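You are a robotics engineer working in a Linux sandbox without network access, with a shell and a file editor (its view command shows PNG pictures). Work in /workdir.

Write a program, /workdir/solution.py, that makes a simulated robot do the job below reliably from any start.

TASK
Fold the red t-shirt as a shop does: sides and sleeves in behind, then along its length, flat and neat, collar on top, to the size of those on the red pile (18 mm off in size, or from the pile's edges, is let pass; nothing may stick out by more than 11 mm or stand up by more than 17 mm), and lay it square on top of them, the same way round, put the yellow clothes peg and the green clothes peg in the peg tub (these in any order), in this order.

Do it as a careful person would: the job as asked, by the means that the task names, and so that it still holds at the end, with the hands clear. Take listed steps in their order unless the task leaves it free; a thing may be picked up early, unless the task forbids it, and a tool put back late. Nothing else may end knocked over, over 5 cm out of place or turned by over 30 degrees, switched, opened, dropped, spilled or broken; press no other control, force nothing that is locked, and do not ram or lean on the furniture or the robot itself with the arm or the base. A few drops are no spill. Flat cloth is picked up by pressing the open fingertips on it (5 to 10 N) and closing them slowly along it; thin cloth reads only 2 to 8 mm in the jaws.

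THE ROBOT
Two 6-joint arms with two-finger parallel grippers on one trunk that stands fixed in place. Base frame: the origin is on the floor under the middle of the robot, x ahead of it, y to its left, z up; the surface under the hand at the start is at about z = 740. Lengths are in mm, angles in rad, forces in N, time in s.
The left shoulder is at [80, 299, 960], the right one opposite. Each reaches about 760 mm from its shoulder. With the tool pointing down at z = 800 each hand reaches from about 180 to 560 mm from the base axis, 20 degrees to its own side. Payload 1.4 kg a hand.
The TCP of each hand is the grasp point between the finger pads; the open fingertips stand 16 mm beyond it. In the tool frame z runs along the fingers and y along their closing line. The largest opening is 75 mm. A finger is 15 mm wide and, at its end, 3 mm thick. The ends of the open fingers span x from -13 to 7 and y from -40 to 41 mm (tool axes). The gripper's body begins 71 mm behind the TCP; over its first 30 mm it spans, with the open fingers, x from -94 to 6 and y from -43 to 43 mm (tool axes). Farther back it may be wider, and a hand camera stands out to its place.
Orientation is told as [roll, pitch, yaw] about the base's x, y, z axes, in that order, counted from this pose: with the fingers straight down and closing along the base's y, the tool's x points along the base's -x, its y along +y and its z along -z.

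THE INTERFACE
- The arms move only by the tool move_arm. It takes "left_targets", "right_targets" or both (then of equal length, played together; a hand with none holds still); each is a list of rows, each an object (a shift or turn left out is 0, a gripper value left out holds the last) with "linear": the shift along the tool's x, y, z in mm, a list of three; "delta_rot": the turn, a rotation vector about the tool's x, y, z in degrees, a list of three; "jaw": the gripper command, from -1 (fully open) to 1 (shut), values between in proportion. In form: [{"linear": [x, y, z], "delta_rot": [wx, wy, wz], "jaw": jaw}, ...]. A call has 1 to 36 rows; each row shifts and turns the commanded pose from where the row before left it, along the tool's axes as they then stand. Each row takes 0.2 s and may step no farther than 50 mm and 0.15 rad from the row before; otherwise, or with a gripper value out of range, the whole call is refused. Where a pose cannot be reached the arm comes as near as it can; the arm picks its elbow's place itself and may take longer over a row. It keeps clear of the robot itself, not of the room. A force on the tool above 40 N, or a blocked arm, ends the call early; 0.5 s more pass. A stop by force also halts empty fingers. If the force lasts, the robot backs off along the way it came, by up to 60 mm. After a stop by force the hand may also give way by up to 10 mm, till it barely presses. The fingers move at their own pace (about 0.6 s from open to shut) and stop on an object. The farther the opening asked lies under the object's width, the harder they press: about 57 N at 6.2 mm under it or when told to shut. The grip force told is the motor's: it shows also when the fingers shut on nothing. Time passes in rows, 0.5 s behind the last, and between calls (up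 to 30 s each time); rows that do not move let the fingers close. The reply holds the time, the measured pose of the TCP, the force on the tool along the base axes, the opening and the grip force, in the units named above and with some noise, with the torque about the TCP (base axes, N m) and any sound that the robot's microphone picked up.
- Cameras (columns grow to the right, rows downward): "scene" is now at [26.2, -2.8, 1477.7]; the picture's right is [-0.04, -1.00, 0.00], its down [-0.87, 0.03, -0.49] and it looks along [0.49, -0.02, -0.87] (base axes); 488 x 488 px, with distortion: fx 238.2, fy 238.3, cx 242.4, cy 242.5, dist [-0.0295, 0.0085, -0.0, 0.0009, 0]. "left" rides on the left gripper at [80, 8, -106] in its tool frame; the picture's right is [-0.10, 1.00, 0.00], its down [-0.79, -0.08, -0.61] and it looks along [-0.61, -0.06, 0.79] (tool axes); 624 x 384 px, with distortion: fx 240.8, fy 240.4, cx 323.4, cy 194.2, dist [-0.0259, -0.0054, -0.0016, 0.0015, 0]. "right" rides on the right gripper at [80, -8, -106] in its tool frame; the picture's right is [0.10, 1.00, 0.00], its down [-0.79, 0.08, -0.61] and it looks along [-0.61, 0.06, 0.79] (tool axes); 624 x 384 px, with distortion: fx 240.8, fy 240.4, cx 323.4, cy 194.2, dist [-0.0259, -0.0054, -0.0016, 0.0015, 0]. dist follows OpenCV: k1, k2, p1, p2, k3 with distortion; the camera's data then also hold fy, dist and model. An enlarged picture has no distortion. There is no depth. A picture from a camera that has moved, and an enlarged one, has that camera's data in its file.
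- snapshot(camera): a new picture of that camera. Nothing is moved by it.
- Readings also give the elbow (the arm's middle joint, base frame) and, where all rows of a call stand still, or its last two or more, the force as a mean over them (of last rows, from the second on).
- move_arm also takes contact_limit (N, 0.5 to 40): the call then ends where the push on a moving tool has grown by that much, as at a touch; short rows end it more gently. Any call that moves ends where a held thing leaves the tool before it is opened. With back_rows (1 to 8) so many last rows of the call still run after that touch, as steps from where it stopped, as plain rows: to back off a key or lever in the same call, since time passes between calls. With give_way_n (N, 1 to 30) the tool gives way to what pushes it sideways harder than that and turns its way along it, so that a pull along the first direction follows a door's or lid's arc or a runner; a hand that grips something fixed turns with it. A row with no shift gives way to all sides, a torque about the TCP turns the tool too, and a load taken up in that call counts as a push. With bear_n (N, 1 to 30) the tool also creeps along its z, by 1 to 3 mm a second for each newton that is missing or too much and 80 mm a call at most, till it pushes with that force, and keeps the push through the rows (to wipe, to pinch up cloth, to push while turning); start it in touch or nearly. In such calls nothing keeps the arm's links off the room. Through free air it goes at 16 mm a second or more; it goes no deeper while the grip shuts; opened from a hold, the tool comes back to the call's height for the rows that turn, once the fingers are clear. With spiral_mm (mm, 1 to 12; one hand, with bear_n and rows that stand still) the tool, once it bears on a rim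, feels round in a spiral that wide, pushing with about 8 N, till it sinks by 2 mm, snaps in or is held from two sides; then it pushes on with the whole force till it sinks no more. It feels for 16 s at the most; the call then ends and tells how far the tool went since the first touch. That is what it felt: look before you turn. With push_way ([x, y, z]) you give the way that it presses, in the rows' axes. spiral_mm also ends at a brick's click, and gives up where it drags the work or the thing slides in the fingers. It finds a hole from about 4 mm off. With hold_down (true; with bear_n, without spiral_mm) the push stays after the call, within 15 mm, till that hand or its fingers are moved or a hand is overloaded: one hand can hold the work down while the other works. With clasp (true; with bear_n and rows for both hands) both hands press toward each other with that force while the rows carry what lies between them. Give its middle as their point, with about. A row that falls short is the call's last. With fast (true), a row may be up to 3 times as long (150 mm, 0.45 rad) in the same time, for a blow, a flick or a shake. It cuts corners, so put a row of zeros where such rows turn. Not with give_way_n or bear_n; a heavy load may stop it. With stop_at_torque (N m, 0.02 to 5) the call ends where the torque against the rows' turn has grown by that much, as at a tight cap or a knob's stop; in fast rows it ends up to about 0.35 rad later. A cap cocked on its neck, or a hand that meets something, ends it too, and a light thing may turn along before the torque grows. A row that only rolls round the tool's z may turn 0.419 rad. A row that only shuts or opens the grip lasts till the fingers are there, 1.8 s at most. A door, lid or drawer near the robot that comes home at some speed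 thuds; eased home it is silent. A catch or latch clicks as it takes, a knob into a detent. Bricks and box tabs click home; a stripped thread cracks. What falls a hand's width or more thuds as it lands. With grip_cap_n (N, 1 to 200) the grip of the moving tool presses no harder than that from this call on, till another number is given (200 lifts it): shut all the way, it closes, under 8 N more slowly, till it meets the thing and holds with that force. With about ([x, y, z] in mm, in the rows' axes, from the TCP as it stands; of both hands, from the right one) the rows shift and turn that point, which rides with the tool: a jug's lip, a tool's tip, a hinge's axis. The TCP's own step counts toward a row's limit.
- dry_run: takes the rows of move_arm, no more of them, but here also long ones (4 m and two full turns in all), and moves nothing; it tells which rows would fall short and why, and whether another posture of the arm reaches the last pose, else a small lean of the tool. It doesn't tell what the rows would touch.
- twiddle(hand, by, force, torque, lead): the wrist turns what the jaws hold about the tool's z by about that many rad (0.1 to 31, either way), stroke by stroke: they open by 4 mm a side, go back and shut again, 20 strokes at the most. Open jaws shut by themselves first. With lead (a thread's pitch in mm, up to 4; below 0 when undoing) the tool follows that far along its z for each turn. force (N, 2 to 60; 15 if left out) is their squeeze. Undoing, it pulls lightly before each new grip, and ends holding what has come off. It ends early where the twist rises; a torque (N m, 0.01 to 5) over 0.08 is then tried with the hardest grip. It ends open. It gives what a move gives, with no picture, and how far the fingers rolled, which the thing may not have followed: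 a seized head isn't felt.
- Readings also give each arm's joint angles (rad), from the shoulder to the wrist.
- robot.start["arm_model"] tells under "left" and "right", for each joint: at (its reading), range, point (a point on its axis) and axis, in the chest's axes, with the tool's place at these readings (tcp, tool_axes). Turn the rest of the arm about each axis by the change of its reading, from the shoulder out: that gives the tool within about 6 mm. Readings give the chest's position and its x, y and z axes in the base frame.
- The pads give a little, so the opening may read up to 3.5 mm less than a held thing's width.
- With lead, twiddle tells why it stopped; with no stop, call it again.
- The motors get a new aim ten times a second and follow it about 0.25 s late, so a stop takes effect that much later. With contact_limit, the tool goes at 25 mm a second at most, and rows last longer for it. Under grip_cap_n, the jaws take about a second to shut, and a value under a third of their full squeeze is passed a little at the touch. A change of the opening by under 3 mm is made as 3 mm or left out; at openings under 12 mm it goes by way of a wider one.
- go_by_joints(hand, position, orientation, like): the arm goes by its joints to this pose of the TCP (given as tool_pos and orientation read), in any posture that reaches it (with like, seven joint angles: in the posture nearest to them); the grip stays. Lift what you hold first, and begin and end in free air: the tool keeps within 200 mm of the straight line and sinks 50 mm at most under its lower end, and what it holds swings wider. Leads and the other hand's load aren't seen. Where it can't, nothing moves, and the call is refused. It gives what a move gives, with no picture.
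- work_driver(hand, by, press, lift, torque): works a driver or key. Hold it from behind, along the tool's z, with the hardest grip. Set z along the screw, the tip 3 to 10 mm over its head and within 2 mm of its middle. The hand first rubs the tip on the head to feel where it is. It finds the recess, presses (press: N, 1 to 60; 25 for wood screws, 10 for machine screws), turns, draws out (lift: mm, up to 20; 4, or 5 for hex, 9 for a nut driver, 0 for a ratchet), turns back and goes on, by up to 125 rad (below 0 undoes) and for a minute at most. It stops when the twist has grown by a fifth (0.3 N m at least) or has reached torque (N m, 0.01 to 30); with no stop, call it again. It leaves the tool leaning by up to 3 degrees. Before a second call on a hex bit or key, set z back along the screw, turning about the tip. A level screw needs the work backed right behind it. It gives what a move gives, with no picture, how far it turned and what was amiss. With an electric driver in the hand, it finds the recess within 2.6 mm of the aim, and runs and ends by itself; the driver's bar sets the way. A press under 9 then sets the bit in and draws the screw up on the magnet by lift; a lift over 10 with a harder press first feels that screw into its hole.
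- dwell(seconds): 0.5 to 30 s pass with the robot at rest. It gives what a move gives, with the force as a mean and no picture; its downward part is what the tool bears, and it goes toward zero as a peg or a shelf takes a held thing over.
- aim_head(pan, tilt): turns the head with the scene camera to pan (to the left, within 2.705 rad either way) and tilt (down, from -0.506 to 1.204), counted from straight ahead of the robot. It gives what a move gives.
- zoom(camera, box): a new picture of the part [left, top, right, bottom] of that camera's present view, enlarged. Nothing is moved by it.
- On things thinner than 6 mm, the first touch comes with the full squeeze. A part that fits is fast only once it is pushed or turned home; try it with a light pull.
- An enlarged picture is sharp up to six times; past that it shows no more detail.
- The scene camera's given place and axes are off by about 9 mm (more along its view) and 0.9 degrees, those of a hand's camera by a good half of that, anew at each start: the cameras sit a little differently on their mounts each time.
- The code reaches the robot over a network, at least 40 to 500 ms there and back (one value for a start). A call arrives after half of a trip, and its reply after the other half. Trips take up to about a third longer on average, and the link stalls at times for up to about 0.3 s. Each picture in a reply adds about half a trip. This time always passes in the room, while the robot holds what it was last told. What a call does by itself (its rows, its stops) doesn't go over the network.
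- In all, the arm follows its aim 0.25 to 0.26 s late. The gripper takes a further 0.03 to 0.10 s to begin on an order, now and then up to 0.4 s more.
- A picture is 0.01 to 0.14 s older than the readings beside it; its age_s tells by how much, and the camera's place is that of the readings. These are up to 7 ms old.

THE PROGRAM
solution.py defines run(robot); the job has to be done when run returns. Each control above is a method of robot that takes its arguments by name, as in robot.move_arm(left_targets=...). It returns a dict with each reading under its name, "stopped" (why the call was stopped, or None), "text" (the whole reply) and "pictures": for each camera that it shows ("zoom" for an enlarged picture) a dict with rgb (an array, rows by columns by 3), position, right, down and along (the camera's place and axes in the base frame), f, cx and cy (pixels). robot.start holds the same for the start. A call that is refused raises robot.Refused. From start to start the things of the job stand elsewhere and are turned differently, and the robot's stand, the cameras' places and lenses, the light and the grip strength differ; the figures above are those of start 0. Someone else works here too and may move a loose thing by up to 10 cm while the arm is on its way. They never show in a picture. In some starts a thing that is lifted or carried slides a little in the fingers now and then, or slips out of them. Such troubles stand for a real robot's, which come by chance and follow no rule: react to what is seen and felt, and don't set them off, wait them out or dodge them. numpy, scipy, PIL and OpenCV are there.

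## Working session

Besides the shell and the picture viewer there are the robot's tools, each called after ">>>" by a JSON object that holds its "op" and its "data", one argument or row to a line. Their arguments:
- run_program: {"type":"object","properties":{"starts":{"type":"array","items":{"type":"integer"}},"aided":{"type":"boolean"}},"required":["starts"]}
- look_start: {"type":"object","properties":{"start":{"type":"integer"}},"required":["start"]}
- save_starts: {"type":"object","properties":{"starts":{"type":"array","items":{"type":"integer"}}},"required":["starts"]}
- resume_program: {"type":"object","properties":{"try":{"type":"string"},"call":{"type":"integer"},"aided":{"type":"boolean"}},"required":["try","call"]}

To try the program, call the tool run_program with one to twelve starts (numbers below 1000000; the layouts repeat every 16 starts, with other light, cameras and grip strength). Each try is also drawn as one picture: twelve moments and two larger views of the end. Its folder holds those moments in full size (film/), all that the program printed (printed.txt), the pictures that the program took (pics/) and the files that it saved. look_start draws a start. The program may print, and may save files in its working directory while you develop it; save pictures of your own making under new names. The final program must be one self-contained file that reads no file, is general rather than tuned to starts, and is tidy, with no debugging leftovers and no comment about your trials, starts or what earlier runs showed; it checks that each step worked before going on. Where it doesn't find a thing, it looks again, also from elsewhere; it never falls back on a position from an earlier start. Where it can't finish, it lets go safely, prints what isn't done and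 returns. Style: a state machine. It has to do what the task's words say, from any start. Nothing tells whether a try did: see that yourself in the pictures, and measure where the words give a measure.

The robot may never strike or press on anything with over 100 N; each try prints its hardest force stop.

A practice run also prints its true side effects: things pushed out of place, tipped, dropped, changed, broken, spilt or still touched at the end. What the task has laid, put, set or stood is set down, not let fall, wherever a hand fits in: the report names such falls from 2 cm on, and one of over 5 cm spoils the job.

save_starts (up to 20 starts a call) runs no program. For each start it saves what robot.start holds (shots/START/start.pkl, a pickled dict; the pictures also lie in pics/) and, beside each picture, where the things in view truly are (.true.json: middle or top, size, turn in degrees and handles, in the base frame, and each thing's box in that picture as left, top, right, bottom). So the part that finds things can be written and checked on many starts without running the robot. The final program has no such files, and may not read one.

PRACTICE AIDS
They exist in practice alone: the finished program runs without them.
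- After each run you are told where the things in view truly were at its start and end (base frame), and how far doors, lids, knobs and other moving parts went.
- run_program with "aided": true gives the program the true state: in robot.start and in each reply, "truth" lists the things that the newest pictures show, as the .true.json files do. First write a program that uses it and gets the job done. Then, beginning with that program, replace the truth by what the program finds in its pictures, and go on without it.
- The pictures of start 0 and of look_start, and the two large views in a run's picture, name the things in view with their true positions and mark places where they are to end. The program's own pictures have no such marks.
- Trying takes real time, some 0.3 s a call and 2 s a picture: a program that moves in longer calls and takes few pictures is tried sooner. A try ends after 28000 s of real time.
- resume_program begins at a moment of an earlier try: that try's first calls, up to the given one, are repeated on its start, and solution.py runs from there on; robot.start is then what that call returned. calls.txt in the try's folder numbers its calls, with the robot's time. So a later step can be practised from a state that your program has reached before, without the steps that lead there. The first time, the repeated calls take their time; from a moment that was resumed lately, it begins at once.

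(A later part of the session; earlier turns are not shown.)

```bash
cd /workdir; cat dev/f2_see.py
```

```text
# ---------------------------------------------------------------- finding things

TUB, PEG, PILE = (135.0, 100.0), (80.0, 23.0), (244.0, 215.0)
TUB_FLOOR, TUB_RIM, PILE_TOP = TABLE + 4, TABLE + 40, TABLE + 41
PEGS = ("green", "yellow")
GRID, CELL = Frame((120, -950), 0), 1.5
COLOURS = {
    "yellow": lambda r, g, b: (b < 0.58 * g) & (g > 0.6 * r) & (g < 1.05 * r) & (r > 45),
    "print": lambda r, g, b: (b < 0.68 * g) & (g > 0.6 * r) & (g < 1.05 * r) & (r > 45),
    "green": lambda r, g, b: (g > 1.12 * r + 2) & (g > 1.1 * b) & (g > 30),
    "blue": lambda r, g, b: (b > 1.35 * r) & (b > 1.1 * g) & (b > 30),
}

# A shirt of the pile from above, about its middle: the collar end, the print and the lettering.
PILE_MARKS = Outline([
    np.array([[60, 103], [80, 105], [89, 100], [94, 91], [110, 91], [114, 25], [110, 24], [108, -26], [116, -46],
              [106, -56], [103, -89], [100, -95], [93, -95], [88, -105], [60, -106]], float),
    np.array([[-3, 44.5], [-82.5, 40], [-83.5, -37.5], [-2.5, -35]]),
    np.array([[-95.5, 60], [-125, 60], [-125, -54], [-96, -54]]),
], lambda u, v: (u > 62) | ((u < 0) & (u > -98)))
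PILE_PRINT = np.array([-43.0, 3.0])
PILE_LEVEL, LOAD_LEVEL = PILE_TOP - 9, PILE_TOP + 26   # the print of its top shirt, and of one more laid on it


def rim(frame, size):
    """Points round a rectangle centred on a frame."""
    return Outline([frame.world(rectangle(*size))]).points[::6]


def table_plan(view, z):
    return view.plan(GRID, np.arange(0, 750, CELL), np.arange(0, 1550, CELL), z)


def contours(mask):
    """The outlines of a mask's patches on the table plan, the largest first."""
    lines, links = cv2.findContours(mask.astype(np.uint8), cv2.RETR_CCOMP, cv2.CHAIN_APPROX_NONE)
    outer = [line for i, line in enumerate(lines) if links[0, i, 3] < 0]
    return [GRID.world(line[:, 0, ::-1] * CELL) for line in sorted(outer, key=cv2.contourArea, reverse=True)[:12]]


def patches(view, colour, z):
    """The patches of a colour on the level z: the frame, size and outline of each, and the share of red round it.

    What lies outside the picture counts as red.
    """
    plan = table_plan(view, z)
    red = is_red(plan) | ~plan.any(axis=2)
    mask = cv2.morphologyEx(COLOURS[colour](*channels(plan)).astype(np.uint8), cv2.MORPH_CLOSE,
                            cv2.getStructuringElement(cv2.MORPH_ELLIPSE, (9, 9)))
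    for points in contours(cv2.morphologyEx(mask, cv2.MORPH_OPEN, np.ones((3, 3)))):
        centre, size, angle = cv2.minAreaRect(points.astype(np.float32))
        frame, size = Frame(centre, np.radians(angle) + (size[1] > size[0]) * np.pi / 2), np.sort(size)[::-1] + CELL
        around = np.clip(GRID.local(rim(frame, size + 16)) / CELL, 0, np.array(red.shape) - 1).astype(int)
        yield frame, size, red[tuple(around.T)].mean(), points


def find_peg(view, colour):
    """The place of a peg, with u along it, or None."""
    for frame, (length, width), red, points in patches(view, colour, TABLE + 9):
        steep = np.linalg.norm(frame.origin - view.place[:2]) < 2.5 * (view.place[2] - TABLE)
        if steep and 68 < length < 108 and 12 < width < 44 and (colour != "yellow" or red < 0.35):
            moments = cv2.moments(points.astype(np.float32))
            return Frame(frame.origin, np.arctan2(2 * moments["mu11"], moments["mu20"] - moments["mu02"]) / 2)
    return None


def find_tub(view):
    """The place of the tub, with u along it, or None. The sides away from the camera show the bare rim."""
    for frame, size, _, _ in patches(view, "blue", TUB_RIM):
        for turned, extents in ((0, size), (np.pi / 2, size[::-1])):
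            box, extra = Frame(frame.origin, frame.angle + turned), extents - TUB
            camera = box.local(view.place)
            wall = np.maximum(np.abs(camera) - np.divide(TUB, 2), 0) * 40 / (view.place[2] - TABLE)
            if (extra > -14).all() and (extra < wall + 12).all():
                return Frame(box.world(-np.sign(camera) * np.clip(extra, 0, wall) / 2), box.angle)
    return None


def find_prints(view, z):
    """The outlines of the shirts' square prints on the level z."""
    return [points for _, size, red, points in patches(view, "print", z) if size[0] < 110 and size[1] > 62 and red > 0.5]


def fit_pattern(view, outline, guess, reach=80, turns=0.6, z=CLOTH):
    """The frame, near a guess, in which the cloth's edges lie on an outline; and the share of that which is seen."""
    cell, centre = 3.0, outline.points.mean(axis=0)
    half = int(np.linalg.norm(outline.points - centre, axis=1).max() / cell) + 6
    span = np.arange(-half - int(reach / cell), half + int(reach / cell) + 1) * cell
    plan = view.plan(Frame(guess.world(centre), 0), span, span, z)
    red = is_red(plan)
    signs = (red * 1.0 - (~red & (plan[..., 0] > 90))).astype(np.float32)
    best = (-np.inf, guess)
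    for angle in guess.angle + np.arange(-turns, turns + 0.01, 0.04):
        weights = np.zeros((2 * half + 1,) * 2, np.float32)
        for gap in (-12, -8, -4, 4, 8, 12):
            cells = np.round(Frame((0, 0), angle).world(outline.points - centre + gap * outline.normals) / cell)
            weights[tuple(cells.astype(int).T + half)] = np.sign(gap)
        _, score, _, (col, row) = cv2.minMaxLoc(cv2.matchTemplate(signs, weights, cv2.TM_CCORR))
        middle = guess.world(centre) + span[[row + half, col + half]]
        best = max(best, (score / np.abs(weights).sum(), Frame(middle - Frame((0, 0), angle).world(centre), angle)),
                   key=lambda fit: fit[0])
    frame, pixels = best[1], red_edges(view.rgb)
    if len(pixels) < 30:
        return frame, 0.0
    edges = view.onto(pixels, z)
    tree, marks, normals = cKDTree(edges), outline.points[::3], outline.normals[::3]
    for scale in (4, 3, 3, 2, 2, 2):
        gap, nearest = tree.query(frame.world(marks))
        errors = dot(frame.local(edges[nearest]) - marks, normals)
        slopes = np.c_[normals, marks[:, 0] * normals[:, 1] - marks[:, 1] * normals[:, 0]]
        weighted = slopes.T / ((1.5 * scale) ** 2 + gap ** 2) * (gap < 5 * scale)
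        change = np.linalg.solve(weighted @ slopes + 1e-6 * np.eye(3), weighted @ errors)
        frame = Frame(frame.world(change[:2]), frame.angle + change[2])
    return frame, float(np.mean(gap < 5))


def find_flat_shirt(view):
    """The place of the spread shirt (origin in the middle of the hem, u toward the collar), or None."""
    cell, reach = 6.0, 60
    xs, ys = np.arange(-100, 1100, cell), np.arange(-1000, 700, cell)
    red = is_red(view.plan(Frame((0, 0), 0), xs, ys, CLOTH)).astype(np.float32)
    best = (0.0, None)
    for angle in np.radians(np.arange(-180, 180, 4)):
        shape = np.zeros((2 * reach + 1,) * 2, np.float32)
        corners = Frame((0, 0), angle).world(SHIRT - [250, 0]) / cell + reach
        cv2.fillPoly(shape, [np.round(corners[:, ::-1]).astype(np.int32)], 1.0)
        weights = 1.5 * shape - 0.5 * cv2.dilate(shape, np.ones((9, 9)))
        _, score, _, (col, row) = cv2.minMaxLoc(cv2.matchTemplate(red, weights, cv2.TM_CCORR))
        middle = np.array([xs[row + reach], ys[col + reach]])
        best = max(best, (score / shape.sum(), Frame(middle - 250 * heading(angle), angle)), key=lambda b: b[0])
    return best[1] if best[0] > 0.7 else None


def find_pile(view, shirt):
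    """The place of the pile's top shirt (origin in its middle, u toward the collar), or None."""
    for mark in find_prints(view, PILE_LEVEL):
        if abs(shirt.local(mark.mean(axis=0))[1]) > 130:
            frame, share = fit_pattern(view, PILE_MARKS, Frame(mark.mean(axis=0) - PILE_PRINT, 0), 60, 0.8, PILE_LEVEL)
            log('pile share', round(share, 2))  # DEV
            if share > 0.6:
                return frame
    return None


def find_load(view, pile):
    """The outline, in the pile's terms, of the print of the shirt that was laid on it, or None."""
    for mark in find_prints(view, LOAD_LEVEL):
        if room(pile, PILE, mark.mean(axis=0)) < 0:
            return Outline([cv2.approxPolyDP(pile.local(mark).astype(np.float32), 1.6, True)[:, 0]])
    return None


def find_loaded_pile(view, load, guess):
    """The place of the pile, by the print of the shirt that was laid on it, or None."""
    frame, share = fit_pattern(view, load, guess, 90, 0.5, LOAD_LEVEL)
    log('load share', round(share, 2))  # DEV
    return frame if share > 0.7 else None


def cloth_outline(view, z, pile=None):
    """Points round the largest red patch on the level z, leaving out the pile if its place is given."""
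    red = is_red(table_plan(view, z)).astype(np.uint8)
    if pile is not None:
        box = [at(corner, level) for corner in pile.world(rectangle(*np.add(PILE, 12))) for level in (TABLE, PILE_TOP)]
        cells = np.round(GRID.local(view.onto(view.project(box), z)) / CELL).astype(np.int32)
        cv2.fillConvexPoly(red, cv2.convexHull(cells[:, ::-1].copy()), 0)
    red = cv2.morphologyEx(red, cv2.MORPH_OPEN, np.ones((3, 3)))
    found = contours(cv2.morphologyEx(red, cv2.MORPH_CLOSE, np.ones((3, 3))))
    if not found:
        raise Trouble("the shirt is not in view")
    return found[0]


def border(points, start, end, sign):
    """The straight line v = offset + slope * u along one side of an outline, between two values of u."""
    us = np.arange(start, end, 6.0)
    near = np.abs(points[:, 0] - us[:, None]) < 3
    seen = near.any(axis=1)
    if seen.sum() < 5:
        raise Trouble("an edge of the shirt is not in view")
    us, vs = us[seen], sign * np.where(near, sign * points[:, 1], -np.inf).max(axis=1)[seen]
    weights = np.ones(len(us))
    for _ in range(10):
        slope, offset = np.polyfit(us, vs, 1, w=weights)
        weights = (1 + ((vs - offset - slope * us) / 3) ** 2) ** -0.5
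    return np.array([offset, slope])


class Strip:
    """The shirt with its sides folded in. Its frame lies in the middle of the hem, with u toward the collar."""

    def __init__(self, outline, guess):
        left, right = (border(guess.local(outline), 30, 440, sign) for sign in SIGNS)
        offset, slope = (left + right) / 2
        frame = guess.place(Frame((0, offset), np.arctan(slope)))
        self.frame = frame.place(Frame((border(frame.local(outline)[:, ::-1], -85, 85, -1)[0], 0), 0))
        self.outline = self.frame.local(outline)
        self.length = self.outline[:, 0].max()
        self.widths = np.array([(left - right) @ [1, u] for u in (30, 440)])

    def edges(self, u):
        """The v of the left and the right edge."""
        return np.array([border(self.outline, u - 45, u + 45, sign) @ [1, u] for sign in SIGNS])
```

```bash
cd /workdir; cat dev/f3_hands.py
```

```text
# ---------------------------------------------------------------- pinching, holding and sliding

PINCH_FORCE = 7.0
RIDGE_THICKNESS = 2.55   # a ridge of the shirt's front and back reads more than this in the jaws, one of the front less

STRIP_WIDTH = 208.0      # between the two side folds
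TAUT = 14.0              # the hands are told to stand this much farther apart than their grips
HANG_SLOPE = 0.07        # the hand at the shoulder is held higher, for the sleeve
SIDE_WAY = np.array([[230, 416], [215, 395], [195, 382], [115, 325], [0, 213.0]])
FRONT_WAY = 214.0
TURN_AT = STRIP_WIDTH / 2 - 7 - FRONT_WAY
DIPS = (28, 28)
SPREAD = 3.0             # at the cross fold each hand pulls outward by this much


def pinch_poses(arm, spots, yaw, pitch=0.0, z=CLOTH, skew=0.6):
    """Poses for a pinch that the arm's reach and the base plate allow, those nearest to a wanted one first.

    spots holds places on the table, the better ones first; each pose comes with the index of its place.
    """
    choices = np.array(list(product(range(len(spots)), np.arange(-skew, skew + 0.01, 0.1), np.arange(-0.5, 0.88, 0.05))))
    for index, turned, tip in choices[np.argsort(np.sum(((choices - [0, 0, pitch]) / [3, 0.3, 0.35]) ** 2, axis=1))]:
        point, tool = at(spots[int(index)], z + 7 * abs(np.sin(tip))), attitude(yaw + turned, tip)
        q = arm.solve((point + 35 * UP, tool))
        q = q if q is None else arm.solve((point + at(6 * heading(arm.outward(point)), 0), tool))
        if q is not None:
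            push = arm.give(q, -1.15 * PINCH_FORCE * UP)
            if arm.clears_plate(q + push + arm.friction(q) * np.clip(push / 0.003, -1, 1)):
                yield int(index), (point, tool)


def pinch(body, poses, opening, force):
    """Presses the open fingertips on the cloth, closes them along it and lifts a little."""
    body.travel({s: (point + 35 * UP, tool) for s, (point, tool) in poses.items()}, dict.fromkeys(poses, opening))
    for s, (p, t) in poses.items(): log('pinch', s, p, np.degrees(facing(t)))  # DEV
    heights = [24, 14, 7, 2] + [0] * 11
    forces = force * np.r_[0, 0, 0, 0, 0.3, 0.6, np.linspace(0.85, 1.15, 9)]
    widths = np.r_[[opening] * 6, np.linspace(opening, 0, 7), 0, 0]
    tracks = {}
    for side, (point, tool) in poses.items():
        arm = body.arms[side]
        angles = [arm.reach((point + height * UP, tool), 0.3) for height in heights]
        tracks[side] = [q + arm.give(q, -push * UP) for q, push in zip(angles, forces)]
    body.run(tracks, dict.fromkeys(poses, widths), settle=False)
    for s in poses: log('closed', s, body.arms[s].pose()[0] - poses[s][0], body.arms[s].width, body.arms[s].force)  # DEV
    body.follow({s: [(point + height * UP, tool) for height in (0, 8, 16)] for s, (point, tool) in poses.items()})


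def pinch_up(body, side, spots, yaw, skew=0.6):
    """Pinches up flat cloth at the first of some spots that the hand can get at, and returns that spot's index."""
    arm, misses = body.arms[side], 0
    for index, pose in islice(pinch_poses(arm, spots, yaw, skew=skew), 14):
        try:
            pinch(body, {side: pose}, 38 + 8 * misses, PINCH_FORCE + misses)
        except Barred:
            continue
        if arm.holds(RIDGE_THICKNESS if misses < 2 else 1):
            return index
        body.grip([side], 38)
        misses += 1
        if misses == 3:
            raise Trouble(f"the {side} hand's pinch takes no cloth")
    raise Barred(f"the {side} hand cannot get at the shirt")


def withdraw(body, sides, opening=22.0):
    """Opens the fingers and draws them back along themselves."""
    body.grip(sides, opening)
    paths = {}
    for side in sides:
        point, tool = body.arms[side].goal()
        paths[side] = [(point - tool[:, 2] * back + rise * UP, tool)
                       for back, rise in ((10, 0), (22, 2), (30, 15), (30, 45), (30, 75))]
    body.follow(paths)


def carry(body, paths):
    """Takes the cloth along paths with both hands, and checks that they still have it."""
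    body.follow(paths)
    err(body, *SIDES)  # DEV
    if not all(arm.holds() for arm in body.arms.values()):
        raise Trouble("the shirt slipped out of a hand")


class SideFold:
    """Both hands' grips on the line of the left fold, and the ways that they take it.

    grips holds the u of the two grips; ridge is the line's direction in the left hand's axes.
    A way gives, for a fraction of it, the line's middle, its direction and its length.
    """

    def __init__(self, body, lane, grips, ridge):
        self.body, self.lane, self.ridge = body, lane, ridge
        self.middle, self.span, self.along = np.mean(grips), np.ptp(grips), at(heading(lane.angle), 0)
        self.ends = [body.arms[side].goal()[0] for side in SIDES]
        self.tools = {side: arm.goal()[1] for side, arm in body.arms.items()}

    def over(self, out, height):
        """A place over the lane, so far to the left of where the hands turn back."""
        return at(self.lane.world([self.middle, TURN_AT + out]), TABLE + height)

    def hang(self, t):
        """Up, till the shirt hangs free."""
        line, centre, early = self.ends[1] - self.ends[0], np.mean(self.ends, axis=0), min(1, 2 * t)
        direction = at(heading(bearing(line) + t * wrap(self.lane.angle - bearing(line))),
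                       (1 - early) * line[2] / self.span + early * HANG_SLOPE)
        return (centre + (self.over(*SIDE_WAY[0]) - centre) * [t, t, min(1, 1.3 * t)], direction,
                np.interp(t, [0, 1], [np.linalg.norm(line), self.span + TAUT]))

    def lay_side(self, t):
        """Down to the right, so that the right sleeve and side come to lie face down."""
        marks = np.r_[0, np.cumsum(np.linalg.norm(np.diff(SIDE_WAY, axis=0), axis=1))]
        out, height = (np.interp(t * marks[-1], marks, column) for column in SIDE_WAY.T)
        return self.over(out, height), self.along + np.interp(height, [290, 395], [0, HANG_SLOPE]) * UP, self.span + TAUT

    def lay_front(self, t):
        """Back to the left, which lays the front over them. The way dips, so that the left side trails in under it."""
        height = np.interp(t, [0, 1], [SIDE_WAY[-1, 1], 13]) + 10 * np.sin(np.pi * t)
        left, right = np.multiply(DIPS, np.interp(t, [0.3, 0.68, 1], [0, 1, 0]))
        return (self.over(t * FRONT_WAY, height - (left + right) / 2), self.along + (left - right) / self.span * UP,
                self.span + np.interp(t, [0.8, 1], [TAUT, 5]))

    def sweep(self, way, count, left, right, straight=1.0):
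        """Goes along a way while the hands turn to two attitudes (yaw from the lane's, pitch and lean).

        The left hand is turned from its attitude so that the ridge in it stays straight, less so if that is barred.
        """
        tools = {side: attitude(self.lane.angle + yaw, *tips) for side, (yaw, *tips) in zip(SIDES, (left, right))}
        bend = straight * cross(tools["left"] @ self.ridge, self.along)
        for change in (bend, bend / 2, 0 * bend, -0.2 * self.along):
            ends = dict(tools, left=turn(change) @ tools["left"])
            paths = {side: [] for side in SIDES}
            for t in fractions(count):
                centre, direction, length = way(t)
                for side, sign in zip(SIDES, SIGNS):
                    paths[side].append((centre - sign * length / 2 * unit(direction), swing(self.tools[side], ends[side], t)))
            try:
                carry(self.body, paths)
            except Barred:
                log('barred', change * 100)  # DEV
                continue
            self.tools = ends
            return
        raise Barred("the hands cannot take the shirt along the lane")


class Hold:
    """Both hands' grips on a line across the shirt; the frame lies in the middle of that line.

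    A knot is the frame's x, y, z and angle, and how far the fingers tip toward the collar and toward each other.
    """

    def __init__(self, body, frame):
        goals = {side: arm.goal() for side, arm in body.arms.items()}
        self.body = body
        self.grips = {s: frame.local(goals[s][0]) + [0, sign * SPREAD] for s, sign in zip(SIDES, SIGNS)}
        self.tools = {s: spun(goals[s][1], -frame.angle) for s in SIDES}
        self.knot = [*frame.origin, np.mean([goals[s][0][2] for s in SIDES]), frame.angle, 0, 0]

    def move(self, knots, step):
        """Goes through knots; where an arm is barred, the fingers trail less."""
        for ease in (0, 0.15, 0.3):
            paths = {s: [] for s in SIDES}
            for x, y, z, angle, trail, inward in resample([self.knot, *knots], step):
                for s, sign in zip(SIDES, SIGNS):
                    tool = spun(tipped(self.tools[s], [trail - ease, -sign * inward]), angle)
                    paths[s].append((at(Frame((x, y), angle).world(self.grips[s]), z), tool))
            try:
                carry(self.body, paths)
            except Barred:
                log('barred', ease)  # DEV
                continue
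            self.knot = knots[-1]
            return
        raise Barred("the hands cannot carry the shirt there")

    def release(self):
        """Opens the fingers and takes them off the fold sideways."""
        self.body.grip(SIDES, 30)
        across, paths = Frame((0, 0), self.knot[3]).axes[1], {}
        for side, sign in zip(SIDES, SIGNS):
            point, tool = self.body.arms[side].goal()
            paths[side] = [(point + at(sign * out * across, rise), tool)
                           for out, rise in ((10, 3), (22, 8), (34, 18), (42, 45), (42, 80))]
        self.body.follow(paths)


def slide(body, start, end, z, force):
    """Presses the right hand's open fingertips on a stack and slides it from one frame to another.

    The soft arm is commanded ahead by the pull that this takes; where it still falls short, it pulls harder.
    """
    arm = body.arms["right"]
    farthest = max(start, end, key=lambda frame: arm.range_to(frame.origin))
    short = max(0, arm.range_to(farthest.origin) - 560)
    grip = farthest.local(farthest.origin - short * heading(arm.outward(farthest.origin)))
    knots = np.array([[*frame.world(grip), z, frame.angle] for frame in (start, end)])
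    yaw = np.average([arm.outward(knot) - knot[3] for knot in knots],
                     weights=[max(arm.range_to(knot) - 450, 20) for knot in knots])
    way, pull = unit(knots[1, :2] - knots[0, :2]), 0.3 * (force + 3.5)
    knots[1, :2] += 4 * way

    def pose(knot):
        return knot[:3], attitude(yaw + knot[3], np.clip((arm.range_to(knot) - 470) / 230, 0, 0.6))

    def pressed(pose, pull=0.0):
        q = arm.reach(pose, 0.5)
        return q + arm.give(q, at(pull * way, -force))

    def above(pose, heights):
        return [arm.reach((pose[0] + height * UP, pose[1]), 0.5) for height in heights]

    first = pose(knots[0])
    body.travel({"right": (first[0] + 70 * UP, first[1])}, {"right": 70})
    body.run({"right": above(first, (40, 20, 8)) + [pressed(first)] * 2}, settle=False)
    astray = (arm.pose()[0] - first[0])[:2]
    goal = knots[1, :2] + astray
    log('pressed', arm.pose()[0] - first[0], arm.force)  # DEV
    knots[1, :2] += astray / 2
    path = [pressed(pose(knot), pull) for knot in resample(knots, 16)]
    body.run({"right": [pressed(first, share * pull) for share in (0.4, 0.8)] + path}, settle=False)
    for _ in range(3):
        miss = (goal - arm.pose()[0][:2]) @ way
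        log('drag miss', goal - arm.pose()[0][:2], round(pull, 1), arm.force)  # DEV
        if miss < 5:
            break
        pull += min(miss, 12) / 9
        body.run({"right": [pressed(pose(knots[1]), pull)] * 2}, settle=False)
    log('drag end', goal - arm.pose()[0][:2], arm.force)  # DEV
    body.run({"right": [pressed(arm.pose())] + above(arm.pose(), (0, 10, 30, 70))})


def peg_pose(arm, frame, z, grip):
    """How awkward it is to hold a peg that lies at a frame on the level z, and the pose for it or None.

    grip is the hand's attitude on a peg that lies along x.
    """
    options = []
    for yaw in (frame.angle, frame.angle + np.pi):
        twist = abs(wrap(yaw - arm.outward(frame.origin)))
        point, tool = at(frame.origin, z + 6 * abs(grip[2, 0])), spun(grip, yaw)
        q = arm.solve((point - [8, 0, 2], tool), 0.55) if twist < 2.0 else None
        if q is not None and arm.solve((point + 70 * UP, arm.pose(q)[1]), 0.3) is not None:
            pose = point, arm.pose(q)[1]
            options.append((stride((point, tool), pose)[1] + 0.05 * twist + 0.03 * stride(arm.goal(), pose)[1], pose))
    return min(options, key=lambda option: option[0], default=(np.inf, None))


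def unspun(tool):
    return spun(tool, -facing(tool)[0])


def peg_grip(arm, peg, z, goal, level):
    """The pose in which to take a peg on the level z so that it can be set down flat at a goal, or None."""
    options = []
    for pitch in np.arange(-0.5, 0.51, 0.1):
        cost, pose = peg_pose(arm, peg, z, attitude(0, pitch))
        if pose is not None:
            options.append((0.3 * abs(pitch) + 2 * cost + min(peg_pose(arm, goal, level, unspun(pose[1]))[0], 9), pose))
    return min(options, key=lambda option: option[0], default=(np.inf, None))[1]
```

```bash
cd /workdir; cat dev/f4_job.py
```

```text
# ---------------------------------------------------------------- the job

PARK = {"left": (np.array([290.0, 230, 930]), attitude(-0.2)), "right": (np.array([230.0, -540, 930]), attitude(-0.9))}
COLLAR_PART = 242.0     # from the collar to the cross fold
RIDGE = 44.0            # of the cloth on each side of the cross fold, this much stands between the fingers
INSIDE = 48.0           # the cross fold is pinched this far from the edges
INWARD = 0.3            # fingers tipped toward each other by this much keep the hanging sides folded
FETCH_FORCE, RETURN_FORCE = 9.0, 8.0
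PEG_GRIP, PEG_LIFT = 28.0, 76.0


class Job:
    """The steps of the job. Each raises Trouble if it finds that it has not worked."""

    def __init__(self, robot):
        self.body = Body(robot)
        self.eyes = Eyes(self.body)
        self.left, self.right = self.body.arms["left"], self.body.arms["right"]
        self.shirt = self.home = self.pile = self.tub = self.lane = self.strip = self.load = None
        self.fold = self.hold = None
        self.pegs = {}
        self.undone = {"shirt": "the shirt is not folded and laid on the pile"}
        self.undone.update({colour: f"the {colour} peg is not in the tub" for colour in PEGS})

    # ------------------------------------------------------------ looking

    def park(self, sides=SIDES):
        self.body.travel({side: PARK[side] for side in sides})

    def views(self, side, spots, depth, margin):
        """The scene camera's view of some spots, then a hand camera's from over each, with the scene's between."""
        for spot in spots:
            yield self.eyes.close_up(spots, margin)
            try:
                yield self.eyes.look_at(side, at(spot, TABLE + 20), depth)
            except Barred:
                continue

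    def seek(self, name, find, views):
        for view in views:
            found = find(view)
            seen(name, view, found)  # DEV
            if found is not None:
                return found
        raise Trouble(f"the {name} is not to be seen")

    def left_views(self):
        side = 240 if self.tub is None else max(240, self.tub.origin[1] + 40)
        return self.views("left", [(300, 200), (480, 190), (260, 90), (330, side), (560, 80)], 380, 190)

    def see_tub(self):
        self.tub = self.seek("tub", find_tub, self.left_views())

    def see_peg(self, colour):
        self.pegs[colour] = self.seek(colour + " peg", lambda view: find_peg(view, colour), self.left_views())

    def pile_views(self, middle):
        return self.views("right", middle + np.array([[0, 0], [-70, 0], [70, 40]]), 400, 150)

    def see_pile(self, middle):
        """Finds the pile near a point: by its own top shirt, or by the print of the shirt laid on it."""
        def find(view):
            if self.load:
                return find_loaded_pile(view, self.load, Frame(middle, self.pile.angle))
            return find_pile(view, self.strip.frame if self.strip else self.shirt)

        self.park()
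        self.pile = self.seek("pile", find, self.pile_views(middle))

    # ------------------------------------------------------------ getting ready

    def calibrate(self):
        """Finds the spread shirt, and on it how the arms and the cameras truly stand."""
        body, eyes = self.body, self.eyes
        self.park()
        aims = ((-0.3, 1.0), (-0.1, 1.1), (-0.5, 0.9))
        shirt = self.seek("spread shirt", find_flat_shirt, (eyes.aim(*aim) for aim in aims))
        overview, middle, shots = eyes.close_up(shirt.world(SHIRT)), shirt.origin[1], []
        for side, corners in (("right", ((320, max(middle - 250, -480)), (600, 0))),
                              ("left", ((310, -190), (540, min(middle + 330, 170))))):
            arm = body.arms[side]
            for pose in survey_poses(arm, shirt, *corners, 12):
                try:
                    body.travel({side: pose}, {side: OPEN})
                except Barred:
                    continue
                shots.append((side, arm.joints, eyes.hand_picture(side)))
            self.park([side])
            eyes.fit_mount(side, [picture for hand, _, picture in shots if hand == side])
        self.shirt, misfits = eyes.fit_arms(shots, shirt)
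        log('misfit', misfits, 'shirt', self.shirt.origin, np.degrees(self.shirt.angle))  # DEV
        if np.median(misfits) > 9:
            raise Trouble("the hands' pictures of the shirt do not agree")
        eyes.fit_scene(overview, self.shirt)
        eyes.scene()

    def survey(self):
        """Finds the pile and the tub, and picks a lane for the folding that both hands reach."""
        self.see_pile(self.shirt.world([170, -400]))
        self.home = self.pile
        self.see_tub()
        left_edge = min(17, rim(self.tub, TUB)[:, 1].min() - 30)
        hem = max(205, self.shirt.origin[0] - 45)
        slant = (hem - 205) / 500
        self.lane = Frame((hem, left_edge - STRIP_WIDTH / 2 + 200 * slant), -slant)

    def clear_lane(self):
        """Sets aside any peg that lies in the lane."""
        def gap(peg):
            return room(self.lane.place(Frame((245, 0), 0)), (510, STRIP_WIDTH), rim(peg, PEG))

        for colour in PEGS:
            self.see_peg(colour)
        for colour in PEGS:
            if gap(self.pegs[colour]) > 16:
                continue
            others = np.vstack([rim(self.tub, TUB)] + [rim(self.pegs[c], PEG) for c in PEGS if c != colour])
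            nearest = np.clip(self.shirt.origin[0], 235, 268) + 45
            spots = [Frame(xy, 0) for xy in product(np.arange(nearest, 420, 10),
                                                    self.tub.origin[1] + np.arange(-100, 135, 10))]
            spot = max(spots, key=lambda s: min(gap(s) - 10, room(s, (90, 50), others), 25)
                       - 0.02 * distance(s, self.pegs[colour]))
            self.move_peg(colour, lambda _: spot, TABLE)
            if gap(self.pegs[colour]) < 10:
                raise Trouble(f"the {colour} peg still lies in the way")

    # ------------------------------------------------------------ the shirt

    def take_shirt(self):
        """Pinches the line of the left fold: the left hand at the hem, the right hand at the shoulder."""
        body, left, right = self.body, self.left, self.right
        self.park()
        shirt, share = fit_pattern(self.eyes.close_up(self.shirt.world(SHIRT), 110), Outline([SHIRT]), self.shirt, 120)
        log('shirt again', self.shirt.local(shirt.origin), np.degrees(shirt.angle - self.shirt.angle), share)  # DEV
        if share > 0.5 and distance(shirt, self.shirt) > 8:
            self.shirt = shirt
        shirt, top, us = self.shirt, np.array([450, STRIP_WIDTH / 2]), np.arange(13, 46, 4.0)
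        hem = us[pinch_up(body, "left", [shirt.world([u, top[1]]) for u in us], shirt.angle, 0.9)]
        ridge = left.goal()[1].T @ at(heading(shirt.angle), 0)
        point = at(np.maximum(left.goal()[0][:2] + [3, 0], [215, -np.inf]), CLOTH + 30)
        body.glide({"left": (point, attitude(self.shirt.angle, -0.3, -0.7))})
        for _ in range(4):
            pull = next(d for d in range(400) if right.range_to(shirt.world(top - [d, 0])) < 632)
            if not pull:
                break
            point, shirt = self.draw_nearer(point, shirt, top, pull + 12)
        shoulder = shirt.world(top)
        for lean in (-0.9, -1.05, None):
            try:
                pinch_up(body, "right", [shoulder], 0.7 * right.outward(shoulder) + 0.3 * shirt.angle)
                break
            except Barred:
                if lean is None:
                    raise
                body.glide({"left": (left.goal()[0] + [0, 12, 0], attitude(self.shirt.angle, -0.3, lean))})
        self.fold = SideFold(body, self.lane, (hem, top[0]), ridge)

    def draw_nearer(self, point, shirt, top, pull):
        """Draws the shirt by its hem, back and then up, and looks where its shoulder has come to."""
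        heights = np.arange(330.0)
        hanging = np.sqrt(heights ** 2 + 340 * heights)
        gains = hanging - 170 * np.arcsinh(hanging / 170)
        back = min(pull, point[0] - 215)
        height = np.interp(np.interp(point[2] - CLOTH, heights, gains) + pull - back, gains, heights)
        point = at(point[:2] - [back, 0], CLOTH + height)
        self.body.glide({"left": (point, attitude(self.shirt.angle, -0.3, -0.7))})
        guess = shirt.place(Frame((-pull, 0), 0))
        outward = self.right.outward(guess.world(top))
        self.body.travel({"right": (at(guess.world(top) - 100 * heading(outward - 0.1), CLOTH + 130),
                                    attitude(outward - 0.2, 0.2))})
        corner = Outline([SHIRT], lambda u, v: (u > 300) & (v > 50))
        shirt, share = fit_pattern(self.eyes.hand_view("right"), corner, guess, 70, 0.4)
        log('upper', point, guess.world(top), shirt.world(top), np.degrees(shirt.angle), share)  # DEV
        return point, shirt if share > 0.3 else guess

    def fold_sides(self):
        """Hangs the shirt from the left fold and lays it down to and fro, so that both sides come to lie behind."""
        fold = self.fold
        fold.sweep(fold.hang, 15, (0, 0, -0.7), (0.3, 0.5, 0))
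        fold.sweep(fold.lay_side, 10, (0, -0.1, -0.95), (0.15, 0.5, 0))
        fold.sweep(fold.lay_front, 13, (0, -0.4, -0.3), (0.3, 0.55, -0.2), straight=0)
        withdraw(self.body, SIDES)
        self.see_strip()

    def see_strip(self):
        self.park()
        view = self.eyes.close_up(self.lane.world(rectangle(500, 260) + [250, 0]))
        self.strip = strip = Strip(cloth_outline(view, TABLE + 5, self.pile), self.lane)
        seen('strip', view, strip.frame); log('strip widths', strip.widths, 'length', strip.length, 'edges', strip.edges(245))  # DEV
        if strip.length < 440 or strip.widths.min() < 160 or strip.widths.max() > 250:
            raise Trouble("the sides of the shirt did not fold in")

    def fetch_pile(self):
        """Slides the pile up beside the shirt, where both hands reach over it."""
        outline = self.strip.frame.world(self.strip.outline)
        goal = Frame((max(335, self.shirt.origin[0] + 55), 0), max(self.strip.frame.angle, 0) + 0.05)
        beside = goal.local(outline)
        goal = goal.place(Frame((0, beside[np.abs(beside[:, 0]) < 140, 1].min() - PILE[1] / 2 - 14), 0))
        if "pile" not in self.undone:
            self.see_pile(self.pile.origin)
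            self.home, self.undone["pile"] = self.pile, "the pile is not back in its place"
        for attempt in range(5):
            off = goal.relate(self.pile)
            log('pile off', off.origin, np.degrees(off.angle))  # DEV
            if attempt and abs(off.origin[0]) < 10 and -12 < off.origin[1] < 10 and abs(off.angle) < 0.07:
                return
            aim = goal.place(Frame((0, -min(4, distance(goal, self.pile) / 40)), 0))
            slide(self.body, self.pile, aim, PILE_TOP, FETCH_FORCE)
            self.see_pile(aim.origin)
        if distance(goal, self.pile) > 30:
            raise Trouble("the pile does not come beside the shirt")

    def take_middle(self):
        """Pinches up all layers across the middle of the strip; the first pinch only raises the ridge."""
        body, frame, u = self.body, self.strip.frame, self.strip.length - COLLAR_PART
        edges = self.strip.edges(u)
        half = max(np.ptp(edges) / 2 - INSIDE, 48)
        line = frame.place(Frame((u, edges.mean()), 0))
        poses = {side: (at(line.world([0, sign * half]), CLOTH + 5), attitude(line.angle - sign * np.pi / 2, 0.5))
                 for side, sign in zip(SIDES, SIGNS)}
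        body.travel({s: (poses[s][0] + at(25 * sign * line.axes[1], 90), poses[s][1]) for s, sign in zip(SIDES, SIGNS)})
        for attempt, force in enumerate((8, 10, 10)):
            pinch(body, poses, 66, force)
            log('grip widths', [arm.width for arm in body.arms.values()])  # DEV
            if attempt and all(arm.holds(5.7 if attempt == 1 else 4.5) for arm in body.arms.values()):
                self.hold = Hold(body, line)
                return
            body.grip(SIDES, 66)
        raise Trouble("the pinch does not take all layers of the shirt")

    def lay_on_pile(self):
        """Lifts the strip by its middle, so that it doubles, and lays it on the pile from the collar end on."""
        hold, pile, hang = self.hold, self.pile.place(Frame((0, 4), 0.03)), COLLAR_PART - RIDGE
        line, collar = Frame(hold.knot[:2], hold.knot[3]), PILE[0] / 2 + 6

        def over_lane(u, height, trail, inward):
            return [*line.world([u, 0]), TABLE + height, line.angle, trail, inward * INWARD]

        def over_pile(back, height, trail, inward):
            return [*pile.world([collar - back * hang, 0]), PILE_TOP + height * hang, pile.angle, trail, inward * INWARD]

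        back = max(-200, 245 - line.origin[0])
        hold.move([over_lane(-40, 90, 0.1, 0.3), over_lane(back + 60, 130, 0.2, 0.5), over_lane(back, 130, 0.3, 0.5),
                   over_lane(back + 90, 235, 0.2, 1), over_lane(back + 110, 275, 0.2, 1)], 24)
        shot(self, 'c2')  # DEV
        hold.move([over_pile(0.08, 1.17, 0.3, 1), over_pile(-0.07, 1.15, 0.3, 1)], 22)
        shot(self, 'c3')  # DEV
        hold.move([over_pile(*knot) for knot in ((-0.04, 1.0, 0.3, 1), (0.26, 0.885, 0.3, 1), (0.61, 0.6, 0.35, 0.8),
                                                 (0.91, 0.25, 0.35, 0.3), (1.02, 0.06, 0.35, 0))], 16)
        hold.release()

    def check_shirt(self):
        """Measures the folded shirt against the pile."""
        self.park()
        pile = self.pile
        self.load = self.seek("shirt's print", lambda view: find_load(view, pile), self.pile_views(pile.origin))
        view = self.eyes.close_up(pile.world(rectangle(*PILE)), 50)
        seen('load', view, pile)  # DEV
        outline = pile.local(cloth_outline(view, PILE_TOP + 8))
        log('packet', outline.min(axis=0), outline.max(axis=0), np.ptp(outline, axis=0), 'print', self.load.points.mean(axis=0))  # DEV
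        if ((np.abs(outline).max(axis=0) > np.divide(PILE, 2) + 22).any()
                or np.abs(self.load.points.mean(axis=0) - PILE_PRINT).max() > 28):
            raise Trouble("the shirt does not lie square on the pile")
        del self.undone["shirt"]

    def return_pile(self):
        """Slides the pile, with the shirt on it, back to where it stood."""
        for attempt in range(4):
            off = self.home.relate(self.pile)
            log('home off', off.origin, np.degrees(off.angle))  # DEV
            slack = 1 if attempt < 2 else 3
            if np.linalg.norm(off.origin) < 11 * slack and abs(off.angle) < 0.09 * slack:
                self.undone.pop("pile", None)
                return
            aim = Frame(self.home.origin - 3 * unit(self.pile.origin - self.home.origin), self.home.angle)
            slide(self.body, self.pile, aim, PILE_TOP + 8, RETURN_FORCE)
            self.pile = aim
            self.see_pile(aim.origin)
        raise Trouble("the pile does not go back to its place")

    # ------------------------------------------------------------ the pegs

    def take_peg(self, colour, goal, level):
        """Grips a peg, after a last look from just above it, and lifts it. Returns the hand's attitude on it."""
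        body, arm = self.body, self.left
        for _ in range(5):
            peg = self.pegs[colour]
            z = TUB_FLOOR if room(self.tub, TUB, peg.origin) < 0 else TABLE
            pose = peg_grip(arm, peg, z, goal, level)
            if pose is None:
                raise Trouble(f"the {colour} peg is out of reach")
            body.travel({"left": (pose[0] + 75 * UP, pose[1])}, {"left": 48})
            view = self.eyes.hand_view("left")
            found = find_peg(view, colour)
            seen(colour + ' peg', view, found)  # DEV
            if found is None:
                self.see_peg(colour)
                continue
            self.pegs[colour] = found
            if distance(found, peg) < 12 and abs(np.sin(found.angle - peg.angle)) < 0.2:
                break
        else:
            raise Trouble(f"the {colour} peg does not stay in view")
        point = at(found.origin, pose[0][2])
        tool = spun(pose[1], wrap(2 * (found.angle - peg.angle)) / 2)
        log('peg pose', point, np.degrees(facing(tool)), tool[:, 2] * 100)  # DEV
        body.follow({"left": [(point + height * UP, tool) for height in (60, 45, 30, 18, 8, 0)]})
        body.grip(["left"], 0, grip_cap_n=PEG_GRIP)
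        body.follow({"left": [(point + share * PEG_LIFT * UP, tool) for share in fractions(4)]})
        if not arm.holds(10):
            raise Trouble(f"the {colour} peg is not in the fingers")
        return unspun(tool)

    def move_peg(self, colour, find_goal, level):
        """Carries a peg low to a goal and sets it down there. find_goal is given the hand's view, if there is one."""
        body, arm, goal = self.body, self.left, find_goal(None)
        grip = self.take_peg(colour, goal, level)
        for _ in range(4):
            pose = peg_pose(arm, goal, level + 2, grip)[1]
            if pose is None:
                raise Trouble(f"the place for the {colour} peg is out of reach")
            point, tool = pose
            body.travel({"left": (at(point, TABLE + 2 + PEG_LIFT), tool)})
            err(body, "left")  # DEV
            before, goal = goal, find_goal(self.eyes.hand_view("left"))
            if not arm.holds(10):
                raise Trouble(f"the {colour} peg slipped out of the fingers")
            if distance(before, goal) < 12 and abs(np.sin(goal.angle - before.angle)) < 0.15:
                break
        point = at(goal.origin, point[2] + PEG[0] / 2 * abs((tool @ grip.T)[2, 0]))
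        tool = spun(tool, wrap(2 * (goal.angle - before.angle)) / 2)
        body.follow({"left": [(point + height * UP, tool) for height in (62, 48, 34, 22, 10, 0)]})
        err(body, "left")  # DEV
        body.grip(["left"], arm.width + 13, grip_cap_n=200)
        body.follow({"left": [(point + height * UP, tool) for height in (12, 30, 55, 85)]})
        self.pegs[colour] = goal
        self.see_near(colour)

    def see_near(self, colour):
        """Looks for a peg with the left hand as it stands, and failing that from elsewhere."""
        views = chain([self.eyes.hand_view("left")], self.left_views())
        self.pegs[colour] = self.seek(colour + " peg", lambda view: find_peg(view, colour), views)

    def in_tub(self, colour):
        return bool((np.abs(self.tub.local(rim(self.pegs[colour], PEG))) < np.divide(TUB, 2) + 4).all())

    def berth(self, colour, view):
        """The place for a peg along one side of the tub: the side that the other peg leaves free."""
        if view is not None:
            tub = find_tub(view)
            seen('tub', view, tub)  # DEV
            self.tub = tub or self.seek("tub", find_tub, self.left_views())
        other = next(self.pegs[c] for c in PEGS if c != colour)
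        away = other.origin if room(self.tub, TUB, other.origin) < 0 else self.left.base
        return self.tub.place(Frame((0, -np.copysign(17, self.tub.local(away)[1])), 0))

    def put_pegs(self):
        """Puts each peg in the tub, unless it is seen to lie there."""
        self.park()
        self.see_tub()
        for colour in PEGS:
            self.see_peg(colour)
        for colour in PEGS:
            if not self.in_tub(colour):
                self.move_peg(colour, lambda view: self.berth(colour, view), TUB_FLOOR)
            if not self.in_tub(colour):
                raise Trouble(f"the {colour} peg does not lie in the tub")
            self.undone.pop(colour, None)

    # ------------------------------------------------------------ ending

    def let_go(self):
        """Sets down what the hands hold, opens them and takes them clear."""
        def ground(point, tool):
            lowest = min(0, ((HAND_PARTS[:, :3] - TIP) @ tool[2] - HAND_PARTS[:, 3] - 15).min())
            for frame, size, level in ((self.pile, np.add(PILE, 40), PILE_TOP + 12), (self.tub, np.add(TUB, 20), TUB_RIM)):
                if frame is not None and room(frame, size, point) < 0:
                    return level - lowest
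            return TABLE + 6 - lowest

        def shift(sides, height):
            goals = {side: self.body.arms[side].goal() for side in sides}
            if goals:
                self.body.glide({s: (at(point, height(point, tool)), tool) for s, (point, tool) in goals.items()})

        self.body.wait(0.6)
        holding = [side for side, arm in self.body.arms.items() if arm.holds()]
        for step in (lambda: shift(holding, ground), lambda: self.body.grip(SIDES, 45, grip_cap_n=200),
                     lambda: shift(SIDES, lambda point, _: max(point[2], TABLE + 150)),
                     lambda: self.park(["left"]), lambda: self.park(["right"])):
            try:
                step()
            except (Trouble, self.body.robot.Refused):
                continue


# state: (tries, the state that follows, the state to go on with when all tries have failed)
STATES = {
    "calibrate": (2, "survey", None),
    "survey": (2, "clear_lane", None),
    "clear_lane": (3, "take_shirt", "take_shirt"),
    "take_shirt": (2, "fold_sides", "put_pegs"),
    "fold_sides": (1, "fetch_pile", "put_pegs"),
    "fetch_pile": (2, "take_middle", "return_pile"),
    "take_middle": (2, "lay_on_pile", "return_pile"),
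    "lay_on_pile": (1, "check_shirt", "check_shirt"),
    "check_shirt": (1, "return_pile", "return_pile"),
    "return_pile": (2, "put_pegs", "put_pegs"),
    "put_pegs": (5, None, None),
}


def run(robot):
    job, state, failures = Job(robot), "calibrate", 0
    while state:
        tries, following, fallback = STATES[state]
        try:
            getattr(job, state)()
            state, failures = following, 0
        except (Trouble, robot.Refused) as trouble:
            print(f"{state}: {str(trouble)[:200]}")
            job.let_go()
            state, failures = (state, failures + 1) if failures + 1 < tries else (fallback, 0)
    job.let_go()
    print("Not done: " + "; ".join(job.undone.values()) + "." if job.undone else "Done.")
```

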